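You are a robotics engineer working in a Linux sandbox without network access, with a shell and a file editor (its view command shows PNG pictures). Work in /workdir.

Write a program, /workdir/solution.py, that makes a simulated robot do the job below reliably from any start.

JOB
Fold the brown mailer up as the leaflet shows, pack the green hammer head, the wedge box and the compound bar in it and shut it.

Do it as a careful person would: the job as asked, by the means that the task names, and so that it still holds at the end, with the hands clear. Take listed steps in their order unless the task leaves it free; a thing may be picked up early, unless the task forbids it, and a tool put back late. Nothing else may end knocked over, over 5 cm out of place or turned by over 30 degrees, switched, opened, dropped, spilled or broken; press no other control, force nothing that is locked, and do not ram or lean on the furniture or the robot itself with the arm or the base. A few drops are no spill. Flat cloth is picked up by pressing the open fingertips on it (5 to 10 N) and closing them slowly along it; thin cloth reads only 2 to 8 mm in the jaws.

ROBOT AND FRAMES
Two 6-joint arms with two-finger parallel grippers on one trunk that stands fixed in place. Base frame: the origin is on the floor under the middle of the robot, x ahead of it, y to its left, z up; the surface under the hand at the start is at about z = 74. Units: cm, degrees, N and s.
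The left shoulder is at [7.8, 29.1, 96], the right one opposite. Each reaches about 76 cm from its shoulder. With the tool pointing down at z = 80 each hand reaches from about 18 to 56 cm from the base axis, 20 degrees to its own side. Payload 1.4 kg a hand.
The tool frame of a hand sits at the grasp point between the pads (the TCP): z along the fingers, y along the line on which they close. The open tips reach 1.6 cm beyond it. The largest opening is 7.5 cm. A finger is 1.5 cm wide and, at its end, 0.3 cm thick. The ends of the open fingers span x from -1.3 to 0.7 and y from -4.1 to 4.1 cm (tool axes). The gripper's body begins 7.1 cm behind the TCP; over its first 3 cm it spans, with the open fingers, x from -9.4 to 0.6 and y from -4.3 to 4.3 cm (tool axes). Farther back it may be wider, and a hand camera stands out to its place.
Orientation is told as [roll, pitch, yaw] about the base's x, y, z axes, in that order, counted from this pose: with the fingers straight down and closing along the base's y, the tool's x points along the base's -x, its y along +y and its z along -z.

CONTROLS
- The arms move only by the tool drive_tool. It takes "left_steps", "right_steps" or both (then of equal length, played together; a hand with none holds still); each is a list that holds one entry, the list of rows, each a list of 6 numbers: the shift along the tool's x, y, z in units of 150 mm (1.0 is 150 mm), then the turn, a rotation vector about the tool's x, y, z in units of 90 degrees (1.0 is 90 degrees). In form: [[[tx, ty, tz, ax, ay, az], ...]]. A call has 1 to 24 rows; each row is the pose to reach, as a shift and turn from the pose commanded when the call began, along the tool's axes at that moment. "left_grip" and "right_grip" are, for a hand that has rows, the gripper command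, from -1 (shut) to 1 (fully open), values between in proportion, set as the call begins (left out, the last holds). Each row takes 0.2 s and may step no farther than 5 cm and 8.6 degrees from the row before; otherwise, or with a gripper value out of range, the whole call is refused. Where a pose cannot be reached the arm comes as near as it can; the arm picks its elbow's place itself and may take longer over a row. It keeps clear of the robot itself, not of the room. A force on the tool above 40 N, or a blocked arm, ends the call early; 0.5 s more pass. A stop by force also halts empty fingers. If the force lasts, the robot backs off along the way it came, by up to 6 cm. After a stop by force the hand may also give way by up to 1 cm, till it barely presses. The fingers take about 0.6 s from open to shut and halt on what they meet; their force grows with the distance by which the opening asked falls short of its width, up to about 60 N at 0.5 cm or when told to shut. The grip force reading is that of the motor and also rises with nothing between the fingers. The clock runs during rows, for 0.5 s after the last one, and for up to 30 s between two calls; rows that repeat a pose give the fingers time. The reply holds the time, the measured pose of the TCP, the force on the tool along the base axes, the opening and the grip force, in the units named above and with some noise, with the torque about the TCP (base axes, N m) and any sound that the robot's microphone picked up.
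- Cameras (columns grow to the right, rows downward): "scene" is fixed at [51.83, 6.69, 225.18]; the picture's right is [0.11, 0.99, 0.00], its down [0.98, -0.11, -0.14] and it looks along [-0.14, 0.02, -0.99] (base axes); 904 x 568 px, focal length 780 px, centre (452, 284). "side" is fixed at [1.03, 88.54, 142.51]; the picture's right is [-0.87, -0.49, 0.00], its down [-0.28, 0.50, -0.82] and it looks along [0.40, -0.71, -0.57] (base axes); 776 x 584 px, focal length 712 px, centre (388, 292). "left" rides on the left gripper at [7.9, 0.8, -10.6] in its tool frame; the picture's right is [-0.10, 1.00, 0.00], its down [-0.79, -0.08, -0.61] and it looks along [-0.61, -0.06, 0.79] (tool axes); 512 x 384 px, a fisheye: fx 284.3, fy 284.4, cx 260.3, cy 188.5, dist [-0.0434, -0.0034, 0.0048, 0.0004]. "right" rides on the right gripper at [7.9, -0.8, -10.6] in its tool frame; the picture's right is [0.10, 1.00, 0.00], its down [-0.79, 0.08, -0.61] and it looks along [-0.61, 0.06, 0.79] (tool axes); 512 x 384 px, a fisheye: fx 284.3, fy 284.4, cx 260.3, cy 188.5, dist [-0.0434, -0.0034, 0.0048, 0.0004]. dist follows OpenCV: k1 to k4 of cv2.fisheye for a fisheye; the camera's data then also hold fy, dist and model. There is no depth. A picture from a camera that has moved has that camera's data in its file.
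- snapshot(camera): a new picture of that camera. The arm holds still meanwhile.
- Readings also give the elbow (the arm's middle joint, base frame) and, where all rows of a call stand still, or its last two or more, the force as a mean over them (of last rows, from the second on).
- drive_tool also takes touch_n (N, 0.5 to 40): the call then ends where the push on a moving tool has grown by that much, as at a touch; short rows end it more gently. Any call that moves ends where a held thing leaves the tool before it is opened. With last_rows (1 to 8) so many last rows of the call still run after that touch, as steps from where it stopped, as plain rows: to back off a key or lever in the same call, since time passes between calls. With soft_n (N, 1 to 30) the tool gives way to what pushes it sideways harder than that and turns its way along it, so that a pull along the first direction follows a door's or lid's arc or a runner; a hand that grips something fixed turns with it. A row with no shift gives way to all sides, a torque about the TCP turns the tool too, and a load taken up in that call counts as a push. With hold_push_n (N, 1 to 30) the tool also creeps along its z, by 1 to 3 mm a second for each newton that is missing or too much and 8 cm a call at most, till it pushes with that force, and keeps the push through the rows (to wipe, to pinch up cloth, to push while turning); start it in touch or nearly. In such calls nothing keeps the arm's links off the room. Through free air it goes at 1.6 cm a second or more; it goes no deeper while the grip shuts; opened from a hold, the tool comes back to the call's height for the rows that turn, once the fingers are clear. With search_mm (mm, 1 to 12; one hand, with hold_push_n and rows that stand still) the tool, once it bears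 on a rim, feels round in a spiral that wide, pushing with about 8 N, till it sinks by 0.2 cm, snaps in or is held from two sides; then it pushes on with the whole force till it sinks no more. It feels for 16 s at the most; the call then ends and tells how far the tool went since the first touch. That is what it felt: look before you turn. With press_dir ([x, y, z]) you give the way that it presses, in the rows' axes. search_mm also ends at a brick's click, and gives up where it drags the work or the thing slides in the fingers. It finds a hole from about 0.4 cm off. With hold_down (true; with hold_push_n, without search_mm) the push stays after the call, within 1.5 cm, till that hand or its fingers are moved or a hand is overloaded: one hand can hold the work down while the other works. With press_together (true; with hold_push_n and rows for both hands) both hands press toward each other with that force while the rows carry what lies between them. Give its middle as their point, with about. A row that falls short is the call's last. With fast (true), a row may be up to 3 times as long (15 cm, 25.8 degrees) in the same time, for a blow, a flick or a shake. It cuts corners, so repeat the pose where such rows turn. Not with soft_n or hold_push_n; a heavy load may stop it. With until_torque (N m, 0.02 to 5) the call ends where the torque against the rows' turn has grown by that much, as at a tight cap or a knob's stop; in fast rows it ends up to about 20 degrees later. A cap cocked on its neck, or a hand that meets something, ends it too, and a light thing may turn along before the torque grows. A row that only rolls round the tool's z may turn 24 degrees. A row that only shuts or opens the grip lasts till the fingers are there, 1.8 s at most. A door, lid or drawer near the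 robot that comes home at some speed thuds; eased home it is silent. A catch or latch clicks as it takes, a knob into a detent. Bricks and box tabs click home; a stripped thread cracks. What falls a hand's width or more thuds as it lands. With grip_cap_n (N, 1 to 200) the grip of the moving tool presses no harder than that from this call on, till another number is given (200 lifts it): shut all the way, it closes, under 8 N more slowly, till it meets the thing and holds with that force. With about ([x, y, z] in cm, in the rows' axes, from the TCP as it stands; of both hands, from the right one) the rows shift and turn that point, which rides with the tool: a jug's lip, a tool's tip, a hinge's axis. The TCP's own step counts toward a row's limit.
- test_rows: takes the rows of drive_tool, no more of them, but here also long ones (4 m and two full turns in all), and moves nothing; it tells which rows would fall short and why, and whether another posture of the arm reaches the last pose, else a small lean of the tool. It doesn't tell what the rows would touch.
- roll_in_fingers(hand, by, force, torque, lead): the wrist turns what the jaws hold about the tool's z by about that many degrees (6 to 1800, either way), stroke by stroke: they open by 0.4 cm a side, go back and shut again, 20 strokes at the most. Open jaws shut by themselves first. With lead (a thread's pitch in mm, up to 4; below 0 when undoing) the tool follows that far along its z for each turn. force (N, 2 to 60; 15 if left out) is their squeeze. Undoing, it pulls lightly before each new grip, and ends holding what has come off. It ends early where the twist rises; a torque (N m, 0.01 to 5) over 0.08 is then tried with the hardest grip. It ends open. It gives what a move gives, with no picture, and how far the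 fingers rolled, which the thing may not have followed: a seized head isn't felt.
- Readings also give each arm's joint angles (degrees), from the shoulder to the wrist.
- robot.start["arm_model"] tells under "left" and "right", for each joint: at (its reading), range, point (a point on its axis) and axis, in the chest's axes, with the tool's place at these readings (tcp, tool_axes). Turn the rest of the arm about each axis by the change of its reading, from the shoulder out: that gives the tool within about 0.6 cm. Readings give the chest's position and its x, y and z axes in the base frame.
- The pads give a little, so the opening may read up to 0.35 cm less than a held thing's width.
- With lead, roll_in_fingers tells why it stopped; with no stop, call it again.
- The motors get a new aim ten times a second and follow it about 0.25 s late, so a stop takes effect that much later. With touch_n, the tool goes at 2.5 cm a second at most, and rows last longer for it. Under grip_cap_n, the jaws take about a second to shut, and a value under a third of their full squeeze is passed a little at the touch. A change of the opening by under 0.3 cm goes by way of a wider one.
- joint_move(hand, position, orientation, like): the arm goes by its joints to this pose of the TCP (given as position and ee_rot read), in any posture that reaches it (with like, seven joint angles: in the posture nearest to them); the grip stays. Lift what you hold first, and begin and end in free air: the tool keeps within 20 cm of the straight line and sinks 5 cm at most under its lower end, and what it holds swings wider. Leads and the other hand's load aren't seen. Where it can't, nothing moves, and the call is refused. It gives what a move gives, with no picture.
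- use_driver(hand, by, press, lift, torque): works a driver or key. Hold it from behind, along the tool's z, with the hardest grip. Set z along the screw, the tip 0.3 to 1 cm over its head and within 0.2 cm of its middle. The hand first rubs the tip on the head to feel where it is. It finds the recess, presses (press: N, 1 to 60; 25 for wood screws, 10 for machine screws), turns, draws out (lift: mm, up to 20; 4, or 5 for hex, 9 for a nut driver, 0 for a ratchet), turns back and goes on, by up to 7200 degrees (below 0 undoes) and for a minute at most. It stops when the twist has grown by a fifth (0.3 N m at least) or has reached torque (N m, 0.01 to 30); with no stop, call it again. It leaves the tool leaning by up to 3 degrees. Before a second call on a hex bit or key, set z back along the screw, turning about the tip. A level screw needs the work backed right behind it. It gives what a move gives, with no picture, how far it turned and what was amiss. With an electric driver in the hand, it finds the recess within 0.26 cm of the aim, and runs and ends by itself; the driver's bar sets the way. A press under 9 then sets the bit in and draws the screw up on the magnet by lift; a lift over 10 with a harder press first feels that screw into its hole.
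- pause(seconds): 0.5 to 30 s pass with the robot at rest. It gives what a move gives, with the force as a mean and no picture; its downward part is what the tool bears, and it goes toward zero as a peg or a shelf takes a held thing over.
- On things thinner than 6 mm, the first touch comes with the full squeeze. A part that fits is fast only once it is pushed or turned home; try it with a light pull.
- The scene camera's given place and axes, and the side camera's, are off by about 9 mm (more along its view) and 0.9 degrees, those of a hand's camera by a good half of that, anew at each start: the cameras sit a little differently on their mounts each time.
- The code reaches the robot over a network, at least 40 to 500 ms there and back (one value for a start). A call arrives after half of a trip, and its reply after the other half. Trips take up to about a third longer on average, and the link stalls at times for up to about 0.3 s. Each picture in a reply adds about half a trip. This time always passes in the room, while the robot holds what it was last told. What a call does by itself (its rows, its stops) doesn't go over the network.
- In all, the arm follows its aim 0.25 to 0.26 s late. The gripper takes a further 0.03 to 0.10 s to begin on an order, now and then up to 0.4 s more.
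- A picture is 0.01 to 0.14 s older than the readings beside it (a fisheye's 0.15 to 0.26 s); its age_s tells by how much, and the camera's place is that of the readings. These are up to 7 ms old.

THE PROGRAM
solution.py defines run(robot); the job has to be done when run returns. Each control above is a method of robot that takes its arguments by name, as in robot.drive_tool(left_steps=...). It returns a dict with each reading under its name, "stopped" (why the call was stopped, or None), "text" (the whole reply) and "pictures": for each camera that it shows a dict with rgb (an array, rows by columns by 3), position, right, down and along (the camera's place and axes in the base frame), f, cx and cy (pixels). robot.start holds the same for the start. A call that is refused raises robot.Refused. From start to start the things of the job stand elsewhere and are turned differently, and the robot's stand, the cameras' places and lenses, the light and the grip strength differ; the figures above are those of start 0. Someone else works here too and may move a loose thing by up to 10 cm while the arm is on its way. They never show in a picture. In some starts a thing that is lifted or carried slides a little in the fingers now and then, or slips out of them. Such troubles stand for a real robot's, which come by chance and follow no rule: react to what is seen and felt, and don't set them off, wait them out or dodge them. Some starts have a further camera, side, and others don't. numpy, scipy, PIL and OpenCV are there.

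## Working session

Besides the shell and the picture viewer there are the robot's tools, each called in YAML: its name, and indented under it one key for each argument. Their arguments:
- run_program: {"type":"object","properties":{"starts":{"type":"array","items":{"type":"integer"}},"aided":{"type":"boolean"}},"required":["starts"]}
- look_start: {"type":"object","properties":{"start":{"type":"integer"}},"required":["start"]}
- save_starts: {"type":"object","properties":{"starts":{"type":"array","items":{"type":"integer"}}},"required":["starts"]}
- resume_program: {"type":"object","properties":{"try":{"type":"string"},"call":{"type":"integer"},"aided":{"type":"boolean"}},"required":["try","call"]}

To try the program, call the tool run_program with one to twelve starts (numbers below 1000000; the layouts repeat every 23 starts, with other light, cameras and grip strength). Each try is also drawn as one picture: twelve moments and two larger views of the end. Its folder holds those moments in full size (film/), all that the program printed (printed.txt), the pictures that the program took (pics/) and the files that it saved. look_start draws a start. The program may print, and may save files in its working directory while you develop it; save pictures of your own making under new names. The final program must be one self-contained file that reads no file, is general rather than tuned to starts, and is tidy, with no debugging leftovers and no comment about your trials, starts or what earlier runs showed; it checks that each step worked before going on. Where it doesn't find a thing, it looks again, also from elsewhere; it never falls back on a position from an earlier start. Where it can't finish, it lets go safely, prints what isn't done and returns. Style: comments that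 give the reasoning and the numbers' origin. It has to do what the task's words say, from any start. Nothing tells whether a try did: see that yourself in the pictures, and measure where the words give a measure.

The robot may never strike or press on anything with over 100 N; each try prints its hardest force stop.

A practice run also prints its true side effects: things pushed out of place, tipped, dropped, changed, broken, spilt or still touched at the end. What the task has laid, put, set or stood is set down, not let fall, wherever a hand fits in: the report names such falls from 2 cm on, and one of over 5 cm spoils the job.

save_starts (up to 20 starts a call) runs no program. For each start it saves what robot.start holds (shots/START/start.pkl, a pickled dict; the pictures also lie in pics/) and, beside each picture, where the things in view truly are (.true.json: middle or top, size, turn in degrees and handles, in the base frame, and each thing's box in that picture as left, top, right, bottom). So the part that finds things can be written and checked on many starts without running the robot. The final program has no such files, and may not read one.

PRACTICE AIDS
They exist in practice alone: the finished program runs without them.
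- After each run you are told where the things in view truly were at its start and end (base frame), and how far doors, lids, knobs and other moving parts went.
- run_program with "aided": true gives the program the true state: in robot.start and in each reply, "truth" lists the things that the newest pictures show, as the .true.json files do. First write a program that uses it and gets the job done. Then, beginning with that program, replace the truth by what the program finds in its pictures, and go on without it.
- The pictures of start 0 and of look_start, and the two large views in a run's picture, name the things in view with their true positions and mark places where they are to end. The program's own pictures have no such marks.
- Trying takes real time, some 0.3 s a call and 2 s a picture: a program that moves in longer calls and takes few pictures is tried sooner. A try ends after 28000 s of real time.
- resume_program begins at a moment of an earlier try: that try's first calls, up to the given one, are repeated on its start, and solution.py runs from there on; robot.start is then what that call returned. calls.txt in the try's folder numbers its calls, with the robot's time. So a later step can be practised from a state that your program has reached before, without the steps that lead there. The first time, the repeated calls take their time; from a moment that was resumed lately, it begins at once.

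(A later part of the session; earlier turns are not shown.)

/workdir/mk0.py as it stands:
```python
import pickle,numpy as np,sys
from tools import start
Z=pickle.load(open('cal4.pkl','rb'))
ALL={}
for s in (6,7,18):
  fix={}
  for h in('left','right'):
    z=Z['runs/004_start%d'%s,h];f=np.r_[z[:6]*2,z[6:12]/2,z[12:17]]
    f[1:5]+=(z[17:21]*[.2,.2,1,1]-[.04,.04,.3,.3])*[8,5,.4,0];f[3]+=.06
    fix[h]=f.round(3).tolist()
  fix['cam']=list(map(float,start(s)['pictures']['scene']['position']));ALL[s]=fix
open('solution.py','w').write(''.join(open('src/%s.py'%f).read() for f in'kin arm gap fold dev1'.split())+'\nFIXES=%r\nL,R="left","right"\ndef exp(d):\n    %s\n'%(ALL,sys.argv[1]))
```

```bash
cd /workdir && cat twin.py dry.py fit.py mont.py lg.py tools.py
```

```text
"""Offline stand-in (my own model) for dry runs of manoeuvres."""
import mujoco,numpy as np,cv2,copy,pickle
exec(open('/workdir/src/kin.py').read())
CAP=[(0,[0,1,1.3],[-1,4,-7],.5),(0,[0,-1,1.3],[-1,-4,-7],.5),(0,[0,1,1.3],[-9,4,-5.5],.5),(0,[0,-1,1.3],[-9,-4,-5.5],.5),
(0,[-8.4,2.7,-8.2],[-8.4,-2.7,-8.2],1.7),(0,[-1,2.8,-8.6],[-1,-2.8,-8.6],1.7),(0,[-4.6,0,-10],[-4.6,0,-15],3.1),(0,[9,1,-12],[9,-1,-12],1.6),(0,[0,0,-12],[8,0,-12],.7),
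(1,[2,0,-1],[0,0,2],2.9),(2,[5.2,0,4.3],[7.6,0,7.3],3.6),(2,[2.1,0,3.9],[7.4,0,3.5],2.35),(2,[.4,-1.8,.5],[.4,1.8,.5],3.6),(3,[5,0,3.4],[25.2,0,.3],4.06),(4,[0,0,0],[26,0,0],5.2)]
LK=np.array([c[0] for c in CAP]);CX=np.array([[*c[1],*c[2],c[3]] for c in CAP],float)
def caps(h,q):
    p,R,P,A=chain(h,q);s=SIGN[h]
    def fr(a,b,y):
        x=(b-a)/np.linalg.norm(b-a);return np.stack([x,y,np.cross(x,y)],1)
    x5=R[:,2];z5=A[4]*s
    F=[(p,R),(P[4],np.stack([x5,np.cross(z5,x5),z5],1)),(P[3],fr(P[3],P[4],A[3])),(P[2],fr(P[2],P[3],A[3])),(P[1],fr(P[1],P[2],A[3]))]
    o=np.array([F[k][0] for k in LK]);M=np.array([F[k][1] for k in LK])
    return o+np.einsum('kij,kj->ki',M,CX[:,:3]),o+np.einsum('kij,kj->ki',M,CX[:,3:6])
def segd(a,b,c,d):
    u=b-a;v=d-c;w=a-c;A=(u*u).sum(-1)+1e-9;B=(u*v).sum(-1);C=(v*v).sum(-1)+1e-9;D=(u*w).sum(-1);E=(v*w).sum(-1)
    s=np.clip((B*E-C*D)/(A*C-B*B+1e-9),0,1);t=np.clip((B*s+E)/C,0,1);s=np.clip((B*t-D)/A,0,1)
    return np.linalg.norm(w+s[...,None]*u-t[...,None]*v,axis=-1)
def gaps(Q):
    (a,b),(c,d)=E=[caps(h,Q[h]) for h in SIGN];r=CX[:,6]
    g=segd(a[:,None],b[:,None],c[None],d[None])-r[:,None]-r;hh=np.outer(LK==0,LK==0)
    out={'arm':g[~hh].min(),'hand':g[hh].min()}
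    for h,(a,b) in zip(SIGN,E):
        p=(a+np.linspace(0,1,5)[:,None,None]*(b-a))[:,:-2]
        g1=np.hypot(np.maximum(p[...,0]-16,0),np.maximum(p[...,2]-89.2,0));g2=np.hypot(p[...,0]+1,p[...,1])-3
        g3=np.sqrt((p[...,0]-5)**2+(abs(p[...,1])-30)**2+np.maximum(abs(p[...,2]-90)-6,0)**2)-6
        own=(segd(a[:9,None],b[:9,None],a[None,-2:],b[None,-2:])-r[:9,None]-r[-2:]).min()
        out['body'+h[0]]=min((np.minimum(np.minimum(g1,g2),g3)-r[:-2]).min(),own+2)
        out['lim'+h[0]]=min((Q[h]-Q_LOW).min(),(Q_HIGH-Q[h]).min())
    return out
T=.14
def panels():
    R=lambda u0,u1,v0,v1:[(u0,v0),(u1,v0),(u1,v1),(u0,v1)]
    P=[('floor',None,(0,0),None,R(-10.32,10.32,-6.15,6.15),0),('front wall','floor',(0,-6.15),(-1,0),R(-10,10,-12.85,-6.15),20),('back wall','floor',(0,6.15),(1,0),R(-10,10,6.15,12.88),20),
       ('lid','back wall',(0,12.88),(1,0),R(-9.2,9.2,12.88,24.86),18.4),('tuck flap','lid',(0,24.86),(1,0),[(-8.75,24.86),(8.75,24.86),(8.75,29),(8.2,30.4),(6.75,31),(-6.75,31),(-8.2,30.4),(-8.75,29)],17.5)]
    for n,s in(('right',1),('left',-1)):
        M=lambda L,t=1:[(s*u,t*v) for u,v in L];ear=[(10,6.5),(10,12.6),(13.4,12.45),(15.75,11),(15.75,6.9),(15.4,6.55)]
        P+=[(n+' front ear','front wall',(s*10,0),(0,-s),M(ear,-1),6.1),(n+' back ear','back wall',(s*10,0),(0,-s),M(ear),6.1),
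            (n+' outer wall','floor',(s*10.32,0),(0,-s),M(R(10.32,17.02,-6.3,6.3)),12.3),(n+' wall top',n+' outer wall',(s*17.02,0),(0,-s),M(R(17.02,17.7,-5.87,5.87)),11.7),
            (n+' inner wall',n+' wall top',(s*17.7,0),(0,-s),M([(17.7,-5.87),(24.2,-5.6),(24.2,5.6),(17.7,5.87)]),11.7),
            (n+' lid wing','lid',(s*9.2,0),(0,-s),M([(9.2,13.15),(10.3,13.4),(11.45,13.9),(13.17,15.45),(15,18.3),(15,22.2),(9.2,24.15)]),11)]
    return P
PAN=panels();LEN=np.array([p[5] for p in PAN[1:]])
f3=lambda v:' '.join('%.5f'%(x/100) for x in np.ravel(v))
def build(c,yaw,items,par):
    A=[];act=[];eq=[]
    def mesh(V): A.append('<mesh name="m%d" vertex="%s"/>'%(len(A),f3(V)));return 'type="mesh" mesh="m%d"'%(len(A)-1)
    def panel(p):
        n,_,o,ax,poly,L=p;V=np.array(poly);area=abs(cv2.contourArea(V.astype(np.float32)));lo,hi=V.min(0),V.max(0)
        g='type="box" pos="%s" size="%s"'%(f3([*(lo+hi)/2,0]),f3([*(hi-lo)/2,T])) if abs(area-np.prod(hi-lo))<.01 else mesh([(u,v,z) for u,v in poly for z in(-T,T)])
        j='<joint name="%s" pos="%s" axis="%d %d 0" stiffness="%f" damping="%f" frictionloss="%f" armature="2e-5" range="-100 %d"/>'%(n,f3([*o,0]),*ax,par['k']*L,L*3e-4,par['k']*L*.015,175) if ax else '<freejoint name="floor"/>'
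        if 'inner' in n: j+='<site name="%s tab" pos="%f 0 0"/>'%(n.split()[0],.243*np.sign(o[0]))
        if not ax: j+='<site name="right slot" pos=".0964 0 .001"/><site name="left slot" pos="-.0964 0 .001"/>'
        head='pos="%s" euler="0 0 %f"'%(f3([*c,74+T]),yaw) if not ax else ''
        return '<body name="%s" %s>%s<geom name="%s" %s mass="%f" friction="%f" rgba=".8 .6 .35 1"/>%s</body>'%(n,head,j,n,g,area*5e-5,par['mu'],''.join(panel(k) for k in PAN if k[1]==n))
    W=panel(PAN[0])
    for h in SIGN:
        p,R,P,Ax=chain(h,Q_HOME);a,b=caps(h,Q_HOME);ct='contype="%d" conaffinity="%d"'%((2,5) if h=='left' else (4,3));s=''
        for k in range(6):
            s+='<body gravcomp="1"><joint name="%s%d" pos="%s" axis="%s" armature="%f" damping="%f" frictionloss="%f" solimpfriction=".999 .999 .001"/><inertial pos="%s" mass="%f" diaginertia=".001 .001 .001"/>'%(h,k,f3(P[k]),f3(Ax[k]*100),.05 if k<3 else .004,6 if k<3 else .9,par['fr']*(.35 if k<3 else .06),f3(P[min(k+1,5)]/2+P[k]/2),[.2,1.4,1,.45,.4,.3][k])
            act.append('<position joint="%s%d" kp="%f"/>'%(h,k,[72,72,68,14,11.5,9][k]*par['kp']))
            for i in np.nonzero(LK==5-k)[0] if k<5 else ():s+='<geom name="%s arm%d" group="3" type="capsule" fromto="%s" size="%f" %s rgba=".7 .7 .7 1"/>'%(h[0].upper(),i,f3([a[i],b[i]]),CX[i,6]/100-.006,ct)
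        N=h[0].upper();G=lambda n,g,m=.05:'<geom name="%s %s" %s mass="%f" %s friction="%f" rgba=".35 .35 %f 1"/>'%(N,n,g,m,ct,par['muf'],.35 if h=='left' else .5)
        s+='<body name="%stool" gravcomp="1" pos="%s" xyaxes="%s">'%(h,f3(p),f3(R.T[:2]*100))+G('plate','type="box" pos="-.044 0 -.0845" size=".05 .043 .0135"',.3)+G('motor','type="cylinder" pos="-.044 0 -.135" size=".03 .04"')+G('cam','type="sphere" pos=".088 %f -.118" size=".017"'%(.008*SIGN[h]))+G('stalk','type="capsule" fromto="0 0 -.12 .08 0 -.12" size=".006"')
        for t in(1,-1):
            sec=[(1.55,.45,-.65,.25,.25),(-.25,.5,-2,.4,.3),(-2.4,.55,-4.3,1.1,.4),(-5.5,.6,-9,2.4,.6),(-7.1,.6,-9.4,2.4,2.4)]
            s+='<body gravcomp="1"><joint name="%sf%d" type="slide" axis="0 %d 0" armature="2" damping="150" range="0 .0375"/>'%(h,t,t)
            for i in range(4): s+=G('f%d%s'%(i,'+-'[t<0]),mesh([v for z,x1,x0,t1,t0 in (sec[i:i+2] if i else [sec[0],(-.25,.5,-2,.38,.3),(-7.1,.6,-7.1,.38,.3)]) for v in((x1-.03*(i>0),t*.1*(i>0),z),(x1-.03*(i>0),t*(t1-.05*(i==1)),z),(x0,t*.1*(i>0),z),(x0,t*(t0-.05*(i==1)),z))]),.01)
            s+='</body>';act.append('<position joint="%sf%d" kp="24000" forcerange="-50 50"/>'%(h,t))
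        eq.append('<joint joint1="%sf1" joint2="%sf-1" solref=".004 1"/>'%(h,h));W+=s+'</body>'*7
    eq+=['<connect site1="%s tab" site2="%s slot" active="false" solref=".02 1"/>'%(n,n) for n in('right','left')]
    for n,(p,y,sz,m) in items.items(): W+='<body name="%s" pos="%s" euler="0 0 %f"><freejoint/><geom name="%s" type="box" size="%s" mass="%f" friction=".5" rgba=".3 .8 .3 1"/></body>'%(n,f3(p),y,n,f3(np.array(sz)/2),m)
    return mujoco.MjModel.from_xml_string('<mujoco><option timestep=".001" integrator="implicitfast" cone="elliptic" impratio="10"/><default><geom solref=".004 1" solimp=".97 .995 .001"/></default><asset>%s</asset><worldbody><geom name="table" type="plane" pos="0 0 .74" size="2 2 .1" friction="%f" rgba=".5 .6 .7 1"/>%s</worldbody><actuator>%s</actuator><equality>%s</equality></mujoco>'%(''.join(A),par['mut'],W,''.join(act),''.join(eq)))
PK,RS=[0,9,15,25,33,56,72,78,110,132,144,152,161,180],[-9,0,2.2,6,10,21,33,39,58,75,82,88,94,106]
PAR=dict(k=.06,M=.02,y0=40,y1=.0,mu=.5,mut=.7,muf=.75,fr=1,kp=1)
class Twin:
    class Refused(Exception):pass
    twin=True
    def __init__(s,c=(37,-2),yaw=-90,items={},**par):
        s.par={**PAR,**par};s.m=m=build(c,yaw,items,s.par);s.d=mujoco.MjData(m);s.items=items
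        s.J={h:[m.joint(h+str(k)).qposadr[0] for k in range(6)] for h in SIGN};s.C=np.array([m.joint(p[0]).qposadr[0] for p in PAN[1:]])
        s.cmd={h:(np.array([28,35*SIGN[h],96.]),DOWN) for h in SIGN};s.q={h:joints_for(h,*s.cmd[h]) for h in SIGN};s.w={h:7.5 for h in SIGN};s.wn=dict(s.w)
        for h in SIGN:
            s.d.qpos[s.J[h]]=np.radians(s.q[h]-Q_HOME)
            for t in(1,-1): s.d.joint(h+'f%d'%t).qpos=.0375
        s.top=0*s.C;s.JI=[m.joint(p[0]).id for p in PAN[1:]];s.touch={};s.worst={};s.latch=set();s.sound='';s.film=None;s.play(s.q,.2);s.start=s.reply()
    def play(s,Q,dur):
        n=int(dur/.01);q0=dict(s.q);m,d=s.m,s.d;f=np.zeros(6)
        for i in range(n):
            for k,h in enumerate(SIGN):
                if h in Q: s.q[h]=q0[h]+(Q[h]-q0[h])*(i+1)/n
                s.wn[h]+=np.clip((s.w[h] or -.3)-s.wn[h],-.125,.125)
                d.ctrl[8*k:8*k+6]=np.radians(s.q[h]-Q_HOME);d.ctrl[8*k+6:8*k+8]=s.wn[h]/200
            mujoco.mj_step(m,d,10)
            a=np.degrees(d.qpos[s.C]);r=np.degrees(m.qpos_spring[s.C]);r=np.maximum(r,np.where(a>0,np.interp(a,PK,RS),a-9));r=np.minimum(r,np.where(a<-9,-np.interp(-a,PK,RS),a+9))
            y=np.where(a>r,np.maximum(np.interp(r,RS[1:],PK[1:])-r,11),np.maximum(np.interp(-r,RS[1:],PK[1:])+r,11))
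            m.qpos_spring[s.C]=np.radians(r);m.jnt_stiffness[s.JI]=s.par['M']*LEN*np.interp(r,[20,75],[1,.8])/np.radians(y)
            for k,nm in enumerate(('right','left')):
                p=d.body('floor').xmat.reshape(3,3).T@(d.site(nm+' tab').xpos-d.site(nm+' slot').xpos)
                if abs(p[0])<.002 and abs(p[2])<.003 and not d.eq_active[2+k]: d.eq_active[2+k]=1;print('CLICK',nm)
            if i%5==0:
                s.cur={}
                for j,c in enumerate(d.contact):
                    a,b=sorted(m.geom(g).name for g in c.geom)
                    if a[1]==' ' or 'table' not in(a,b): mujoco.mj_contactForce(m,d,j,f);k=short(a).rstrip('+-')+':'+short(b);s.cur[k]=s.cur.get(k,0)+f[0];s.touch[k]=max(s.touch.get(k,0),s.cur[k])
        for k,v in gaps(s.q).items(): s.worst[k]=min(s.worst.get(k,99),v)
        if s.film is not None: s.film.append(d.qpos.copy())
    def report(s):
        t=' '.join('%s=%.0f/%.0f'%(*x,s.cur.get(x[0],0)) for x in sorted(s.touch.items()) if x[1]>.5)+' | '+' '.join('%s%s=%.1f'%('!!'*bool(v<.5),k,v) for k,v in s.worst.items() if v<(6 if 'lim' in k else 3));s.touch={};s.worst={};return t
    def reply(s):
        r=dict(clock=round(s.d.time,1),stopped=None,text='')
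        for h in SIGN:
            q=np.degrees(s.d.qpos[s.J[h]])+Q_HOME;p,R,P,A=chain(h,q);k=8*(h=='right')
            w=np.linalg.lstsq(np.c_[np.cross(A,p-P)/100,A],-s.d.actuator_force[k:k+6],rcond=None)[0]
            r.update({h+'_moment':w[3:],h+'_position':p,h+'_ee_rot':to_rpy(R),h+'_ft_force':w[:3],h+'_grip_force':round(-s.d.actuator_force[k+6],1),h+'_gripper_width':round(200*s.d.joint(h+'f1').qpos[0],2)})
        return r
    def drive_tool(s,**k):
        H=[h for h in SIGN if h+'_steps' in k];c0=dict(s.cmd)
        for h in H:
            if 'grip_cap_n' in k: i=6+8*(h=='right');f=min(50,k['grip_cap_n']);s.m.actuator_forcerange[i:i+2]=-f,50
            if h+'_grip' in k: s.w[h]=(k[h+'_grip']+1)*3.75
        for i in range(len(k[H[0]+'_steps'][0])):
            Q={}
            for h in H:
                r=np.array(k[h+'_steps'][0][i]);p,R=c0[h];new=p+R@r[:3]*15,R@Rotation.from_rotvec(r[3:]*90,degrees=True).as_matrix()
                w=Rotation.from_matrix(s.cmd[h][1].T@new[1]).as_rotvec(degrees=True);L=np.linalg.norm(new[0]-s.cmd[h][0]);f=3 if k.get('fast') else 1
                if L>5*f or np.linalg.norm(w)>8.6*f: raise s.Refused('row %d too long %.1f %s'%(i,L,w))
                s.cmd[h]=new;Q[h]=joints_for(h,*new)
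            s.play(Q,.2)
        s.play({},.5);return s.reply()
    def joint_move(s,hand,position,orientation):
        s.cmd[hand]=np.array(position),from_rpy(orientation);q=joints_for(hand,*s.cmd[hand]);q0=s.q[hand]
        for t in range(1,9): s.play({hand:q0+(q-q0)*t/8},.15)
        s.play({},.5);return s.reply()
    def pause(s,seconds): s.play({},min(seconds,1));return s.reply()
    def snapshot(s,camera):
        T=[]
        for n in ['floor',*s.items]:
            b=s.d.body(n);R=b.xmat.reshape(3,3)
            T.append(dict(name='brown mailer' if n=='floor' else n,centre=(b.xpos*100).round(1),yaw=round(np.degrees(np.arctan2(R[1,0],R[0,0]))),tilt=round(np.degrees(np.arccos(min(1,R[2,2]))))))
        T+=[dict(name='brown mailer '+p[0],now=round(float(np.degrees(a)),1)) for p,a in zip(PAN[1:],s.d.qpos[s.C])]
        return dict(truth=T,pictures={camera:dict(position=np.zeros(3),qpos=s.d.qpos.copy())})
    def draw(s,qpos,eye,at,half=22,size=(330,260)):
        d=mujoco.MjData(s.m);d.qpos[:]=qpos;mujoco.mj_forward(s.m,d);eye=np.array(eye,float);z=np.array(at)-eye;L=np.linalg.norm(z);z/=L
        x=np.cross(z,[0,0,1]);x/=np.linalg.norm(x);y=np.cross(z,x);w,h=size;U,V=np.meshgrid((np.arange(w)-w/2)*2*half/w/L,(np.arange(h)-h/2)*2*half/w/L)
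        vec=z+U[...,None]*x+V[...,None]*y;gid=np.zeros(w*h,np.int32);dist=np.zeros(w*h);nrm=np.zeros(w*h*3)
        mujoco.mj_multiRay(s.m,d,eye/100,vec.ravel(),np.array([1,1,1,0,0,0],np.uint8),1,-1,gid,dist,nrm,w*h,10)
        im=(s.m.geom_rgba[gid,:3]*(.55+.45*abs(nrm.reshape(-1,3)@np.array([.5,.3,.81])))[:,None]*(gid>=0)[:,None]).reshape(h,w,3)*300
        g=s.m.geom_bodyid[gid].reshape(h,w);im[1:,1:][(g[1:,1:]!=g[:-1,1:])|(g[1:,1:]!=g[1:,:-1])]*=.45
        return np.clip(im,0,255).astype(np.uint8)
def short(n): return n if n[1]==' ' or ' ' not in n else ''.join(w[0] for w in n.split())
"""python3 dry.py [load=state] [save=state] [par=..]: run solution.py on the stand-in"""
import sys,time
from twin import *
import twin
o=dict(a.split('=') for a in sys.argv[1:]);load=o.pop('load',None);save=o.pop('save',None);view=o.pop('view','-40,-60,45');sl=o.pop('sl',':');st=o.pop('set','')
t=pickle.load(open('v/%s.pkl'%load,'rb')) if load else Twin(**{k:eval(v) for k,v in o.items()})
for k,v in (x.split(':') for x in st.split(',') if x):
    i=[short(p[0]) if ' ' in p[0] else p[0][0] for p in PAN[1:]].index(k);t.d.qpos[t.C[i]]=t.m.qpos_spring[t.C[i]]=np.radians(float(v));t.top[i]=min(float(v)*2.5+8,float(v)+40)
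t.start=t.reply();g={};exec(open('solution.py').read(),g);d=g['Dev'](t);t0=time.time()
try: g['exp'](d)
except Exception as e:
    import traceback;print('FAIL',repr(e)[:150],[(f.name,f.lineno) for f in traceback.extract_tb(e.__traceback__)][2:]);d.see('fail')
finally:
    if save: pickle.dump(t,open('v/%s.pkl'%save,'wb'))
    ims=[]
    for tag,c,p,cen in eval('d.ims[%s]'%sl):
        for e in view.split('/'):
            im=t.draw(p['qpos'],cen+eval(e),cen+[2,0,9]);cv2.putText(im,tag,(4,16),0,.5,(255,255,0),1,cv2.LINE_AA);ims.append(im)
    while len(ims)%4: ims.append(ims[0]*0)
    if ims: cv2.imwrite('v/a.png',np.vstack([np.hstack(ims[i:i+4]) for i in range(0,len(ims),4)])[...,::-1])
    print('real %.0f s'%(time.time()-t0))
"""Static clearance checks on the stand-in."""
from twin import *
import twin
G={};exec(''.join(open('src/%s.py'%f).read() for f in 'kin arm gap fold'.split()),G);G['SAG'][:]=0
for k in 'grip vec sin cos U V UP ZERO OTHER stages'.split(): globals()[k]=G[k]
TW=Twin(c=(40,0));NAMES=[short(p[0]) if ' ' in p[0] else p[0][0] for p in PAN[1:]]
J=G['Folder'](TW);J.centre=vec(40,0,74);J.yaw=-90
M,D=TW.m,mujoco.MjData(TW.m)
HG={h:[i for i in range(M.ngeom) if M.geom(i).name.startswith(h[0].upper()+' ')] for h in SIGN}
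PG={n:M.geom(p[0]).id for n,p in zip(['floor']+NAMES,PAN)}
def place(c=(40,0),yaw=-90): J.centre=vec(*c,74);J.yaw=yaw
def q_of(h,w,ff=True):
    w=J.way(h,*w)
    p=w.place-w.axes@G['TIP'][h];q=joints_for(h,p,w.axes)
    if q is None or not ff: return q
    _,_,P,A=chain(h,q);return q+(np.cross(A,w.place-P)@w.wrench[:3]+A@w.wrench[3:])/100/G['STIFFNESS']
PARK={h:joints_for(h,vec(28,36*SIGN[h],96),DOWN) for h in SIGN}
def state(ways,ang={},touch={}):
    "ways: hand->way args. touch: hand->panels which the fingertips may touch"
    Q={h:q_of(h,ways[h]) if h in ways else PARK[h] for h in SIGN}
    if any(q is None for q in Q.values()): return {'reach':-20}
    out={k:v*(.3 if 'lim' in k else 1) for k,v in gaps(Q).items()}
    D.qpos[:7]=[*(J.centre/100+[0,0,.0014]),cos(J.yaw/2),0,0,sin(J.yaw/2)]
    D.qpos[TW.C]=np.radians([ang.get(n,0) for n in NAMES])
    for h in ways:
        D.qpos[TW.J[h]]=np.radians(q_of(h,ways[h],False)-Q_HOME)
        for t in(1,-1): D.joint(h+'f%d'%t).qpos=abs(ways[h][4])/100 if len(ways[h])>4 else 0
    mujoco.mj_kinematics(M,D)
    for h in ways:
        for g in HG[h]:
            gn=M.geom(g).name.rstrip('+-')
            for n,p in PG.items():
                if gn[2] =='f' and (n in touch.get(h,'').split() or n=='floor'): continue
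                x=mujoco.mj_geomDistance(M,D,g,p,.06,None)*100
                if x<5.9: k=gn+':'+n;out[k]=min(out.get(k,9),x+1)
    return out
def worst(S):
    W={}
    for s in S:
        for k,v in s.items(): W[k]=min(W.get(k,99),v)
    return W
def show(W,n=4): return ' '.join('%s=%.1f'%k for k in sorted(W.items(),key=lambda x:x[1])[:n])
def search(f,/,n=500,seed=0,**bounds):
    sc=lambda x:-np.log(np.exp(-2*np.clip(list(worst(f(*x)).values()),-30,30)).sum())
    rng=np.random.default_rng(seed);lo,hi=np.array(list(bounds.values()),float).T;X=rng.uniform(lo,hi,(n//3,len(lo)));S=[sc(x) for x in X]
    x=X[np.argmax(S)];s=max(S)
    for i in range(2*n//3):
        y=np.clip(x+rng.normal(size=len(lo))*(hi-lo)*rng.choice([.02,.06,.15]),lo,hi);t=sc(y)
        if t>s:x,s=y,t
    print(' '.join('%s=%.3g'%k for k in zip(bounds,x)),'->',show(worst(f(*x))))
L,R='left','right'
import pickle,sys,glob,cv2,numpy as np
run=sorted(glob.glob('runs/'+sys.argv[1]+'*'))[0];I=pickle.load(open(run+'/ims.pkl','rb'));print([(i,x[0],x[1][0]) for i,x in enumerate(I)] if len(sys.argv)<3 else '')
if len(sys.argv)>2:
  out=[]
  for i in eval(sys.argv[2]):
    tag,c,p,cen=I[i];im=p['rgb']
    if c=='side':
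        d=cen+[0,0,6]-np.array(p['position']);z=d@p['along'];x,y=p['cx']+p['f']*(d@p['right'])/z,p['cy']+p['f']*(d@p['down'])/z;k=400/(p['f']*50/z)
        im=cv2.warpAffine(im,np.array([[k,0,200-k*x],[0,k,150-k*y]]),(400,300),flags=cv2.INTER_CUBIC)
    else: im=cv2.resize(im,(400,300),interpolation=cv2.INTER_AREA)
    im=((im/255)**.7*255).astype(np.uint8);cv2.putText(im,'%d %s'%(i,tag),(4,16),0,.5,(255,255,0),1,cv2.LINE_AA);out.append(im)
  n=3 if len(out)!=4 else 2
  while len(out)%n: out.append(out[0]*0)
  cv2.imwrite('v/a.png',np.vstack([np.hstack(out[i:i+n]) for i in range(0,len(out),n)])[...,::-1])
import pickle,sys,glob,numpy as np
np.set_printoptions(precision=1,suppress=True,linewidth=200)
run=sorted(glob.glob('runs/'+sys.argv[1]+'*'))[0];L=pickle.load(open(run+'/log.pkl','rb'));h=sys.argv[2];t0,t1=map(float,sys.argv[3:5])
for i,(n,kw,r) in enumerate(L):
    if 'clock' in r and t0<=r['clock']<=t1: print(i,n[:5],r['clock'],np.array(r[h+'_position']).round(2).tolist(),r[h+'_ee_rot'],r[h+'_ft_force'],r[h+'_moment'],'w',r[h+'_gripper_width'],r[h+'_grip_force'])
import json,pickle,glob,numpy as np,cv2
np.set_printoptions(precision=2,suppress=True,linewidth=200)
def truth(s):
    T={}
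    for f in glob.glob(f'shots/{s}/pics/*.true.json'):
        for t in json.load(open(f))['things']: T[t['name']]=t
    return T
def start(s): return pickle.load(open(f'shots/{s}/start.pkl','rb'))
def project(p,X):
    d=np.asarray(X,float)-np.asarray(p['position'])
    x=d@np.asarray(p['right']);y=d@np.asarray(p['down']);z=d@np.asarray(p['along'])
    if p.get('model')=='fisheye':
        r=np.hypot(x,y)+1e-9;th=np.arctan2(r,z);k=p['dist']
        td=th*(1+k[0]*th**2+k[1]*th**4+k[2]*th**6+k[3]*th**8)
        return np.stack([p['cx']+p['f']*td*x/r,p['cy']+p['fy']*td*y/r],-1)
    return np.stack([p['cx']+p['f']*x/z,p['cy']+p['f']*y/z],-1)
def rect(p,c,yaw,ext=(-28,28,-16,34),res=20,z=74.3):
    u=np.arange(ext[0],ext[1],1/res);v=np.arange(ext[3],ext[2],-1/res)
    U,V=np.meshgrid(u,v);a=np.radians(yaw)
    X=np.stack([c[0]+U*np.cos(a)-V*np.sin(a),c[1]+U*np.sin(a)+V*np.cos(a),U*0+z],-1)
    q=project(p,X).astype(np.float32)
    return cv2.remap(p['rgb'],q[...,0],q[...,1],cv2.INTER_CUBIC)
```

```bash
cd /workdir && cat cal1.py cal3.py cal4.py; ls old old/* runs; cat src/dev0.py
```

```text
exec(open('src/kin.py').read())
from tools import *
from scipy.optimize import least_squares
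from scipy.ndimage import map_coordinates
import sys
half=[(1.1,-12.85),(10,-12.85),None,(10.2,-12.6),(13.4,-12.45),(15.75,-11),(15.75,-6.9),None,(17.3,-5.87),(24.3,-5.6),(24.3,-4.5),None,(24.3,-2),(24.3,2),None,(24.3,4.5),(24.3,5.6),(17.3,5.87),None,(15.75,6.9),(15.75,11),(13.4,12.45),(11.5,12.55),None,(11.4,13.95),(13.1,15.5),(15,18.3),(15,22.2),(9.4,24.1),None,(8.75,25.2),(8.7,29),None,(6.7,31),(0,31)]
P=[];N=[];ID=[]
for k,(a,b) in enumerate(zip(half,half[1:])):
    if a is None or b is None: continue
    a=np.array(a);b=np.array(b);L=np.linalg.norm(b-a);d=(b-a)/L
    for t in np.arange(0.4,L-0.3,0.5):
        for s in(1,-1):
            p=a+d*t;P.append([s*p[0],p[1],0]);N.append([s*d[1],-d[0],0]);ID.append(k)
P=np.array(P);N=np.array(N);ID=np.array(ID)
def moved(p,x):
    q=dict(p);R=Rotation.from_rotvec(x[3:6],degrees=True).as_matrix()
    q['position']=p['position']+x[:3]
    for k in('right','down','along'): q[k]=R@p[k]
    return q
def measure(p,X,Nw,W):
    im=p['rgb'].astype(np.float32);F=im[...,0]-im[...,2];G=im.sum(2)
    a=project(p,X);T=np.cross(Nw,[0,0,1]);t=project(p,X+.1*T)-a;t/=np.linalg.norm(t,axis=1)[:,None]
    n=np.stack([t[:,1],-t[:,0]],1);sc=((project(p,X+.1*Nw)-a)*n).sum(1)*10;n*=np.sign(sc)[:,None]
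    s=np.arange(-W-4,W+4.1,.5);q=a[:,None]+s[None,:,None]*n[:,None]
    f=map_coordinates(F,[q[...,1],q[...,0]],order=1);g=map_coordinates(G,[q[...,1],q[...,0]],order=1)
    d=f[:,6:-10]-f[:,10:-6];i=d.argmax(1);r=np.arange(len(a))
    fi,fo=f[r,i+1],f[r,i+15];gi,go=g[r,i+1],g[r,i+15]
    ok=(fi/(gi+1)>.1)&(fo/(go+1)<.03)&(go>.4*gi)&(i>0)&(i<d.shape[1]-1)
    seg=np.stack([f[r,i+k] for k in range(2,15)],1)
    off=(np.clip((seg-fo[:,None])/(fi-fo+1e-6)[:,None],-.1,1.1).sum(1)-6.5)*.5
    return ok,a+(s[i+8]+off)[:,None]*n,n,abs(sc)
def fit(p,X,Nw):
    x=np.zeros(6)
    for W in (35,20,10,5,4):
        ok,m,n,sc=measure(moved(p,x),X,Nw,W)
        fn=lambda x:np.r_[((project(moved(p,x),X[ok])-m[ok])*n[ok]).sum(1),x[:3]*W/15,x[3:]*W/60]
        x=least_squares(fn,x,loss='cauchy',f_scale=W/8).x
    return x,ok,m,n,fn(x)[:-6],sc
if __name__=='__main__':
  out={};E=[]
  for run in sorted(glob.glob('runs/004_*')):
    D=pickle.load(open(run+'/cal.pkl','rb'));o=[]
    T={t['name']:t for t in D[0][3]['truth']};c=np.array(T['brown mailer']['centre'])
    v=np.array(T['brown mailer right inner wall']['handles'][0])-T['brown mailer left inner wall']['handles'][0];yaw=np.degrees(np.arctan2(v[1],v[0]))
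    Rb=turn([0,0,1],yaw);X=P@Rb.T+[c[0],c[1],74.3];Nw=N@Rb.T
    for tag,h,r,s in D:
        if tag!='cal':continue
        p=s['pictures'][h];x,ok,m,n,res,sc=fit(p,X,Nw)
        q=np.delete(r[h+'_joint angles'],2)
        if '6' in run: print(h,q,x,ok.sum(),round(np.median(abs(res)),2))
        E+=list(zip(ID[ok],-res/sc[ok]))
        pp={k:v for k,v in p.items() if k!='rgb'}
        o.append(dict(h=h,q=q,p=pp,x=x,X=X[ok],m=m[ok],n=n[ok],res=np.median(abs(res)),r=r,id=ID[ok],N=Nw[ok]))
    out[run]=o
  E=np.array(E)
  for k in np.unique(ID): print(half[k],half[k+1],round(np.median(E[E[:,0]==k,1]),3))
  pickle.dump(out,open('cal1.pkl','wb'))
exec(open('cal2.py').read().split("for name,use")[0])
def skew(v): return np.array([[0,-v[2],v[1]],[v[2],0,-v[0]],[-v[1],v[0],0]])
k=np.pi/180
def feats(h,d):
    q=d['q'];p,R,P,A=chain(h,q);c,C=cam(d['p'])
    J=np.r_[np.cross(A,p-P).T*k,A.T]
    g=grav(h,q);F={}
    F['off']=J*2
    F['mount']=np.c_[np.r_[R,np.zeros((3,3))]*.5,np.r_[-skew(p-c)@R*k,R]*.5]
    F['bt']=np.r_[np.eye(3),np.zeros((3,3))]
    F['br']=np.r_[-skew(p-P[0])*k,np.eye(3)][:,:2]
    F['sag']=(J*g)[:,1:5]*[.2,.2,1,1]
    F['lash']=J*np.tanh(g/.03)*.3
    F['dir']=J*d['dq']*.3
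    F['scale']=J*(q-Q_HOME)/100
    F['len']=np.r_[np.array([(P[2]-P[1])/26,(P[3]-P[2])/25,(P[4]-P[3])/7.4]).T,np.zeros((3,3))]*.3
    y=np.r_[d['x'][:3]+Rotation.from_rotvec(d['x'][3:]*k).apply(p-c)-(p-c),d['x'][3:]]
    return F,y
W=np.array([1,1,1,.3,.3,.3])/.07
for use,show in [('off mount',0),('off mount bt',1),('off mount br',0),('off mount bt br',0),('off mount bt sag',1),('off mount bt lash dir',1),('off mount bt scale',0),('off mount bt len',0)]:
  print('==',use)
  for run,o in out.items():
    for h in SIGN:
        D=[d for d in o if d['h']==h]
        for a,b in zip([D[0]]+D,D): b['dq']=np.sign(b['q']-a['q'])
        D=[d for d in D if len(d['X'])>110 and d['res']<.2]
        FY=[feats(h,d) for d in D]
        A=np.array([np.hstack([F[u] for u in use.split()])*W[:,None] for F,y in FY]);Y=np.array([y*W for F,y in FY])
        w=np.ones(len(D))
        for it in range(10):
            a=(A*w[:,None,None]).reshape(-1,A.shape[2]);z=np.linalg.solve(a.T@a+np.eye(a.shape[1]),a.T@(Y*w[:,None]).ravel())
            r=Y-A@z;w=1/np.sqrt(1+(r**2).sum(1)/12)
        print(run[-7:],h[0],(w>.5).sum(),len(D),np.sqrt(((r/W)[w>.5]**2).mean(0)),(z if use=='off mount bt' else z[15:]) if show else '')
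exec(open('cal3.py').read().split("for use,show")[0])
use='off mount bt br sag lash dir';ims=[];Z={}
for run,o in out.items():
    DD=pickle.load(open(run+'/cal.pkl','rb'))
    for h in SIGN:
        D=[d for d in o if d['h']==h]
        for a,b in zip([D[0]]+D,D): b['dq']=np.sign(b['q']-a['q'])
        D=[d for d in D if len(d['X'])>110 and d['res']<.2]
        FY=[feats(h,d) for d in D]
        A=np.array([np.hstack([F[u] for u in use.split()])*W[:,None] for F,y in FY]);Y=np.array([y*W for F,y in FY])
        w=np.ones(len(D))
        for it in range(10):
            a=(A*w[:,None,None]).reshape(-1,A.shape[2]);H=a.T@a+np.eye(a.shape[1]);z=np.linalg.solve(H,a.T@(Y*w[:,None]).ravel())
            r=Y-A@z;w=1/np.sqrt(1+(r**2).sum(1)/12)
        print(run[-7:],h[0],np.sqrt(((r/W)[w>.5]**2).mean(0)),'off',z[:6]*2,'mount',z[6:12]/2,'base',z[12:17],'\n     sag',z[17:21]*[.2,.2,1,1],'lash',z[21:27]*.3,'dir',z[27:]*.3)
        Z[run,h]=z
        L=mount[h];C=Rotation.from_rotvec(z[9:12]*.5*k).as_matrix()@L[3:].reshape(3,3)
        p=dict(D[0]['p']);p.update(position=L[:3]+z[6:9]*.5,right=C[:,0],down=C[:,1],along=C[:,2])
        I=[s['pictures'][h]['rgb'] for t,hh,r,s in DD if t=='cal' and hh==h]
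        im=np.mean(I[:16],0);im=(255*(im/255)**.6).astype(np.uint8)
        im=cv2.resize(im[120:230,150:380],None,fx=4,fy=4,interpolation=cv2.INTER_CUBIC)
        for s in(1,-1):
            for X in([.7,3.75*s,1.6],[.7,4.1*s,1.6],[-.7,3.75*s,1.6],[.7,3.75*s,0],[.7,3.75*s,-1.6]):
                u=(project(p,X)-[150,120]+.5)*4-.5;cv2.circle(im,tuple(int(round(a)) for a in u),2,(255,0,0),-1)
        ims.append(im)
print(np.sqrt(np.diag(np.linalg.inv(H)))[6:9]*.5)
pickle.dump(Z,open('cal4.pkl','wb'))
cv2.imwrite('v/a.png',np.vstack([np.hstack(ims[i:i+2]) for i in(0,2,4)])[...,::-1])
old/e1.py
old/e2.py
old/e3.py
old/e_front.py
old/e_lib.py
old/gapl.py
old/geo0.py
old/self1.py
old/self2.py
old/stiff.py
old/t.py

old:
e1.py
e2.py
e3.py
e_front.py
e_lib.py
gapl.py
geo0.py
self1.py
self2.py
src1
stiff.py
t.py

old/src1:
arm.py
dev0.py
gap.py
kin.py

runs:
003_start6
004_start18
004_start6
004_start7
005_start6
006_start6
007_start6
008_start6
009_start6
010_start6
011_start6
012_start7
013_start18
013_start6
013_start7
014_start18
015_start18
015_start6
016_start18
017_start18
018_start18
018_start6
019_start18
020_start18
021_start18
021_start6
022_start18
022_start6
023_start18
023_start6
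024_start18
025_start18
026_start18

import pickle,time
np.set_printoptions(precision=2,suppress=True,linewidth=200)
def ori(z,x):
    z=unit(z);x=unit(np.array(x,float)-z*(z@np.array(x,float)));return np.stack([x,np.cross(z,x),z],1)
def lean(az,tilt,xaz):
    "tool tilted so that it points towards azimuth az; camera side towards xaz"
    return turn([np.sin(az*RAD),-np.cos(az*RAD),0],tilt)@turn(UP,xaz-180)@DOWN
class Dev(Rig):
    def __init__(s,robot):
        super().__init__(robot);s.ang={};s.ims=[]
        s.twin=not isinstance(robot,Spy)
        if s.twin: SAG[:]=0;TIP['left'][2]=TIP['right'][2]=1.55
        c=robot.snapshot(camera='scene')['pictures']['scene']['position']
        s.n=min(FIXES,key=lambda n:np.linalg.norm(np.array(FIXES[n]['cam'])-c))
        for h in SIGN: s.arm[h].fix=np.array(FIXES[s.n][h])*(not s.twin);s.arm[h].aim=(*s.tip(h),np.zeros(3))
        s.look(None)
    def look(s,tag,cams=('scene','side'),keep=('side',)):
        seen={}
        for c in cams:
            r=s.robot.snapshot(camera=c)
            if tag and c in keep: s.ims.append((tag,c,r['pictures'][c],s.c))
            for t in r['truth']:
                if t['name']=='brown mailer': s.c=np.array([*t['centre'][:2],TABLE]);s.yaw=t['yaw'];s.B=turn(UP,t['yaw']);s.tilt=t['tilt']
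                elif 'now' in t: seen[''.join(w[0] for w in t['name'].split()[2:])]=t['now']
        s.ang.update(seen)
        if tag: print(tag,'t',s.last['clock'],s.c[:2],s.yaw,s.tilt,' '.join('%s=%g'%(k,v) for k,v in sorted(seen.items()) if abs(v)>.9),'\n      '+s.robot.report() if s.twin else '')
    def P(s,p,R,F=(0,0,0)): return s.c+s.B@np.array(p,float),s.B@R,(np.reshape(F,(-1,3))@s.B.T).ravel()
    def go(s,h,pts,R=None,say=None,F=(0,0,0),**kw):
        s.move({h:[s.P(p,R,F) if R is not None else s.P(*p) for p in pts]},**kw)
        if say: print('  ',say,h[0],'aim',s.B.T@(s.aim(h)[0]-s.c),'tip',s.B.T@(s.tip(h)[0]-s.c),'F',s.B.T@s.last[h+'_ft_force'],s.last[h+'_gripper_width'])
    def say(s,tag,*hs):
        for h in hs: print('  ',tag,h[0],'aim',s.B.T@(s.aim(h)[0]-s.c),'tip',s.B.T@(s.tip(h)[0]-s.c),'dR',s.B.T@rotvec(s.tip(h)[1]@s.aim(h)[1].T),'F',s.B.T@s.last[h+'_ft_force'],s.last[h+'_gripper_width'])
    def save(s): pickle.dump(s.ims,open('ims.pkl','wb'))
class Spy:
    def __init__(s,robot): s.r=robot;s.start=robot.start;s.Refused=robot.Refused;s.log=[]
    def __getattr__(s,name):
        def f(**kw):
            r=getattr(s.r,name)(**kw)
            s.log.append((name,kw,{k:v for k,v in r.items() if k!='pictures'}))
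            for l in r['text'].split('\n'):
                if l and not l.startswith(('left_','right_','chest','clock','taken')) and 'joints allow' not in l and 'stops so far' not in l: print('   >>',l[:260])
            return r
        return f
def run(robot):
    spy=Spy(robot);d=Dev(spy)
    try: exp(d)
    except Exception as e:
        import traceback;print('FAIL',repr(e)[:200],[(f.name,f.lineno) for f in traceback.extract_tb(e.__traceback__)]);d.look('fail')
    finally: d.save();pickle.dump(spy.log,open('log.pkl','wb'))
```

View /workdir/start0/pics/000_side.png

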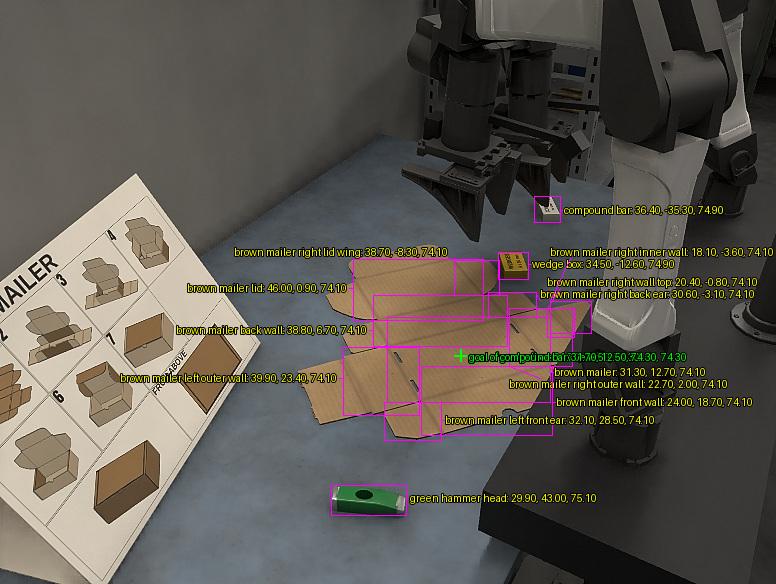

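```bash
cd /workdir && python3 mk0.py "d.park(L);d.park(R);d.side(R)" && python3 dry.py c=40,0 yaw=-90 fr=.7 M=.018 set=fw:75,bw:88,rbe:-24,lbe:-24,rlw:10,riw:11,liw:11 save=s2
```

```text
HELD t9 (39.7 0 -90 0) bw=88 fw=90 lbe=-24 liw=11 rbe=-24 riw=11 rlw=10
        L f0:fw=144/110 | 
  ear lag [-2.7 -4.1 -1.6] ff [-1.4  2.1  0. ] F [-10.   -1.4  -1.5] w -0.09 t16 (39.6 1.9 -86 0) bw=92 fw=92 l=-4 rbe=24 rlw=39
        L arm10:tf=1/0 L f0:fw=159/58 R f0:rbe=6/0 R f1:rbe=9/5 R plate:rlw=12/7 rbe:row=6/0 | 
  ear lag [-1.5 -2.9 -1.4] ff [-5.1 -1.3 -2.9] F [-11.6  -4.5  -4.6] w -0.09 t18 (39.2 2.6 -86 0) bw=94 rbe=40
        L f0:fw=160/61 R f1:rbe=11/9 R plate:rlw=8/6 rbe:row=5/5 | 
EAR t20 (38.3 2.2 -90 0) bw=88 l=-0 rbe=13 rlw=14
        L arm10:tf=1/0 L f0:fw=129/23 R f0:rbe=4/0 R f1:rbe=8/0 R plate:rlw=6/0 rbe:row=7/0 | 
  ear lag [-0.7  0.1  0.5] ff [-1.4 -2.1  0. ] F [-3.8 -2.9 -0.1] w -0.09 t26 (38.7 2.6 -89 0) rfe=152
        L f0:fw=197/42 R f0:rfe=13/3 R f2:rfe=3/0 floor:rfe=2/0 rfe:row=5/0 | bodyr=1.5
  ear lag [ 0.3  0.1 -0.1] ff [-2.6 -1.7  0.8] F [-1.6 -1.   1.3] w -0.09 t28 (38.3 2.5 -89 0) rfe=154
        L f0:fw=184/105 R f0:rfe=3/2 R f2:fw=2/0 R f2:rfe=2/0 | 
EAR t30 (38.4 2.5 -89 0) rfe=112
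        L f0:fw=128/47 R f0:rfe=3/0 floor:rfe=12/2 | 
  hooked lag [-0.7 -0.1  0.6] ff [-1.8 -0.   1.8] F [-3.6  0.2  2.8] w -0.09 t37 (39 2.3 -90 2) bw=63 lbe=-16 low=2 rbe=18 rfe=93 riw=32 row=11 rwt=29
        L f0:fw=160/75 R f0:riw=5/4 R f0:table=24/0 R f1:riw=2/0 R plate:table=8/0 floor:rfe=18/9 rbe:row=8/5 | limr=0.8
  up lag [-0.2 -0.2 -0. ] ff [-2.5  0.   0. ] F [-3.4 -0.2 -0.2] w 5.49 t39 (39.2 2.5 -90 2) bw=35 lbe=-8 rbe=62 riw=28 row=58 rwt=39
        L f0:fw=120/113 R f0:riw=4/3 floor:rfe=17/0 rbe:row=6/2 | limr=1.6
  level lag [-2.1 -0.4 -1.7] ff [-0.9  0.  -5.9] F [ -5.8  -1.3 -13.3] w 5.5 t41 (39 2.7 -89 0) bw=37 lbe=-4 low=-0 rfe=90 riw=25 rwt=80
        L f0:fw=126/117 R f0:riw=6/2 R f0:rwt=13/12 floor:rfe=9/0 rbe:riw=1/1 rbe:row=3/2 | 
  down lag [-2.2 -0.4 -2.7] ff [ 0.4 -0.  -7. ] F [ -7.3   2.  -16.1] w 4.61 t42 (38.9 2.7 -89 0) bw=35 rbe=60 rfe=95 riw=29 row=56 rwt=86
        L f0:fw=136/104 R f0:riw=16/14 R f0:rwt=12/5 rbe:riw=8/1 rbe:row=4/1 rfe:riw=12/11 | 
FAIL ValueError('LIMIT right [38.2 -7.4 78.6] [28. 76. 40. 88. 79. 24.]') [('side', 482), ('side_wall', 471), ('go', 280), ('move', 189), ('between', 179), ('read', 130)]
FAIL t42 (38.9 2.7 -89 0) 
         | 
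real 10 s
```

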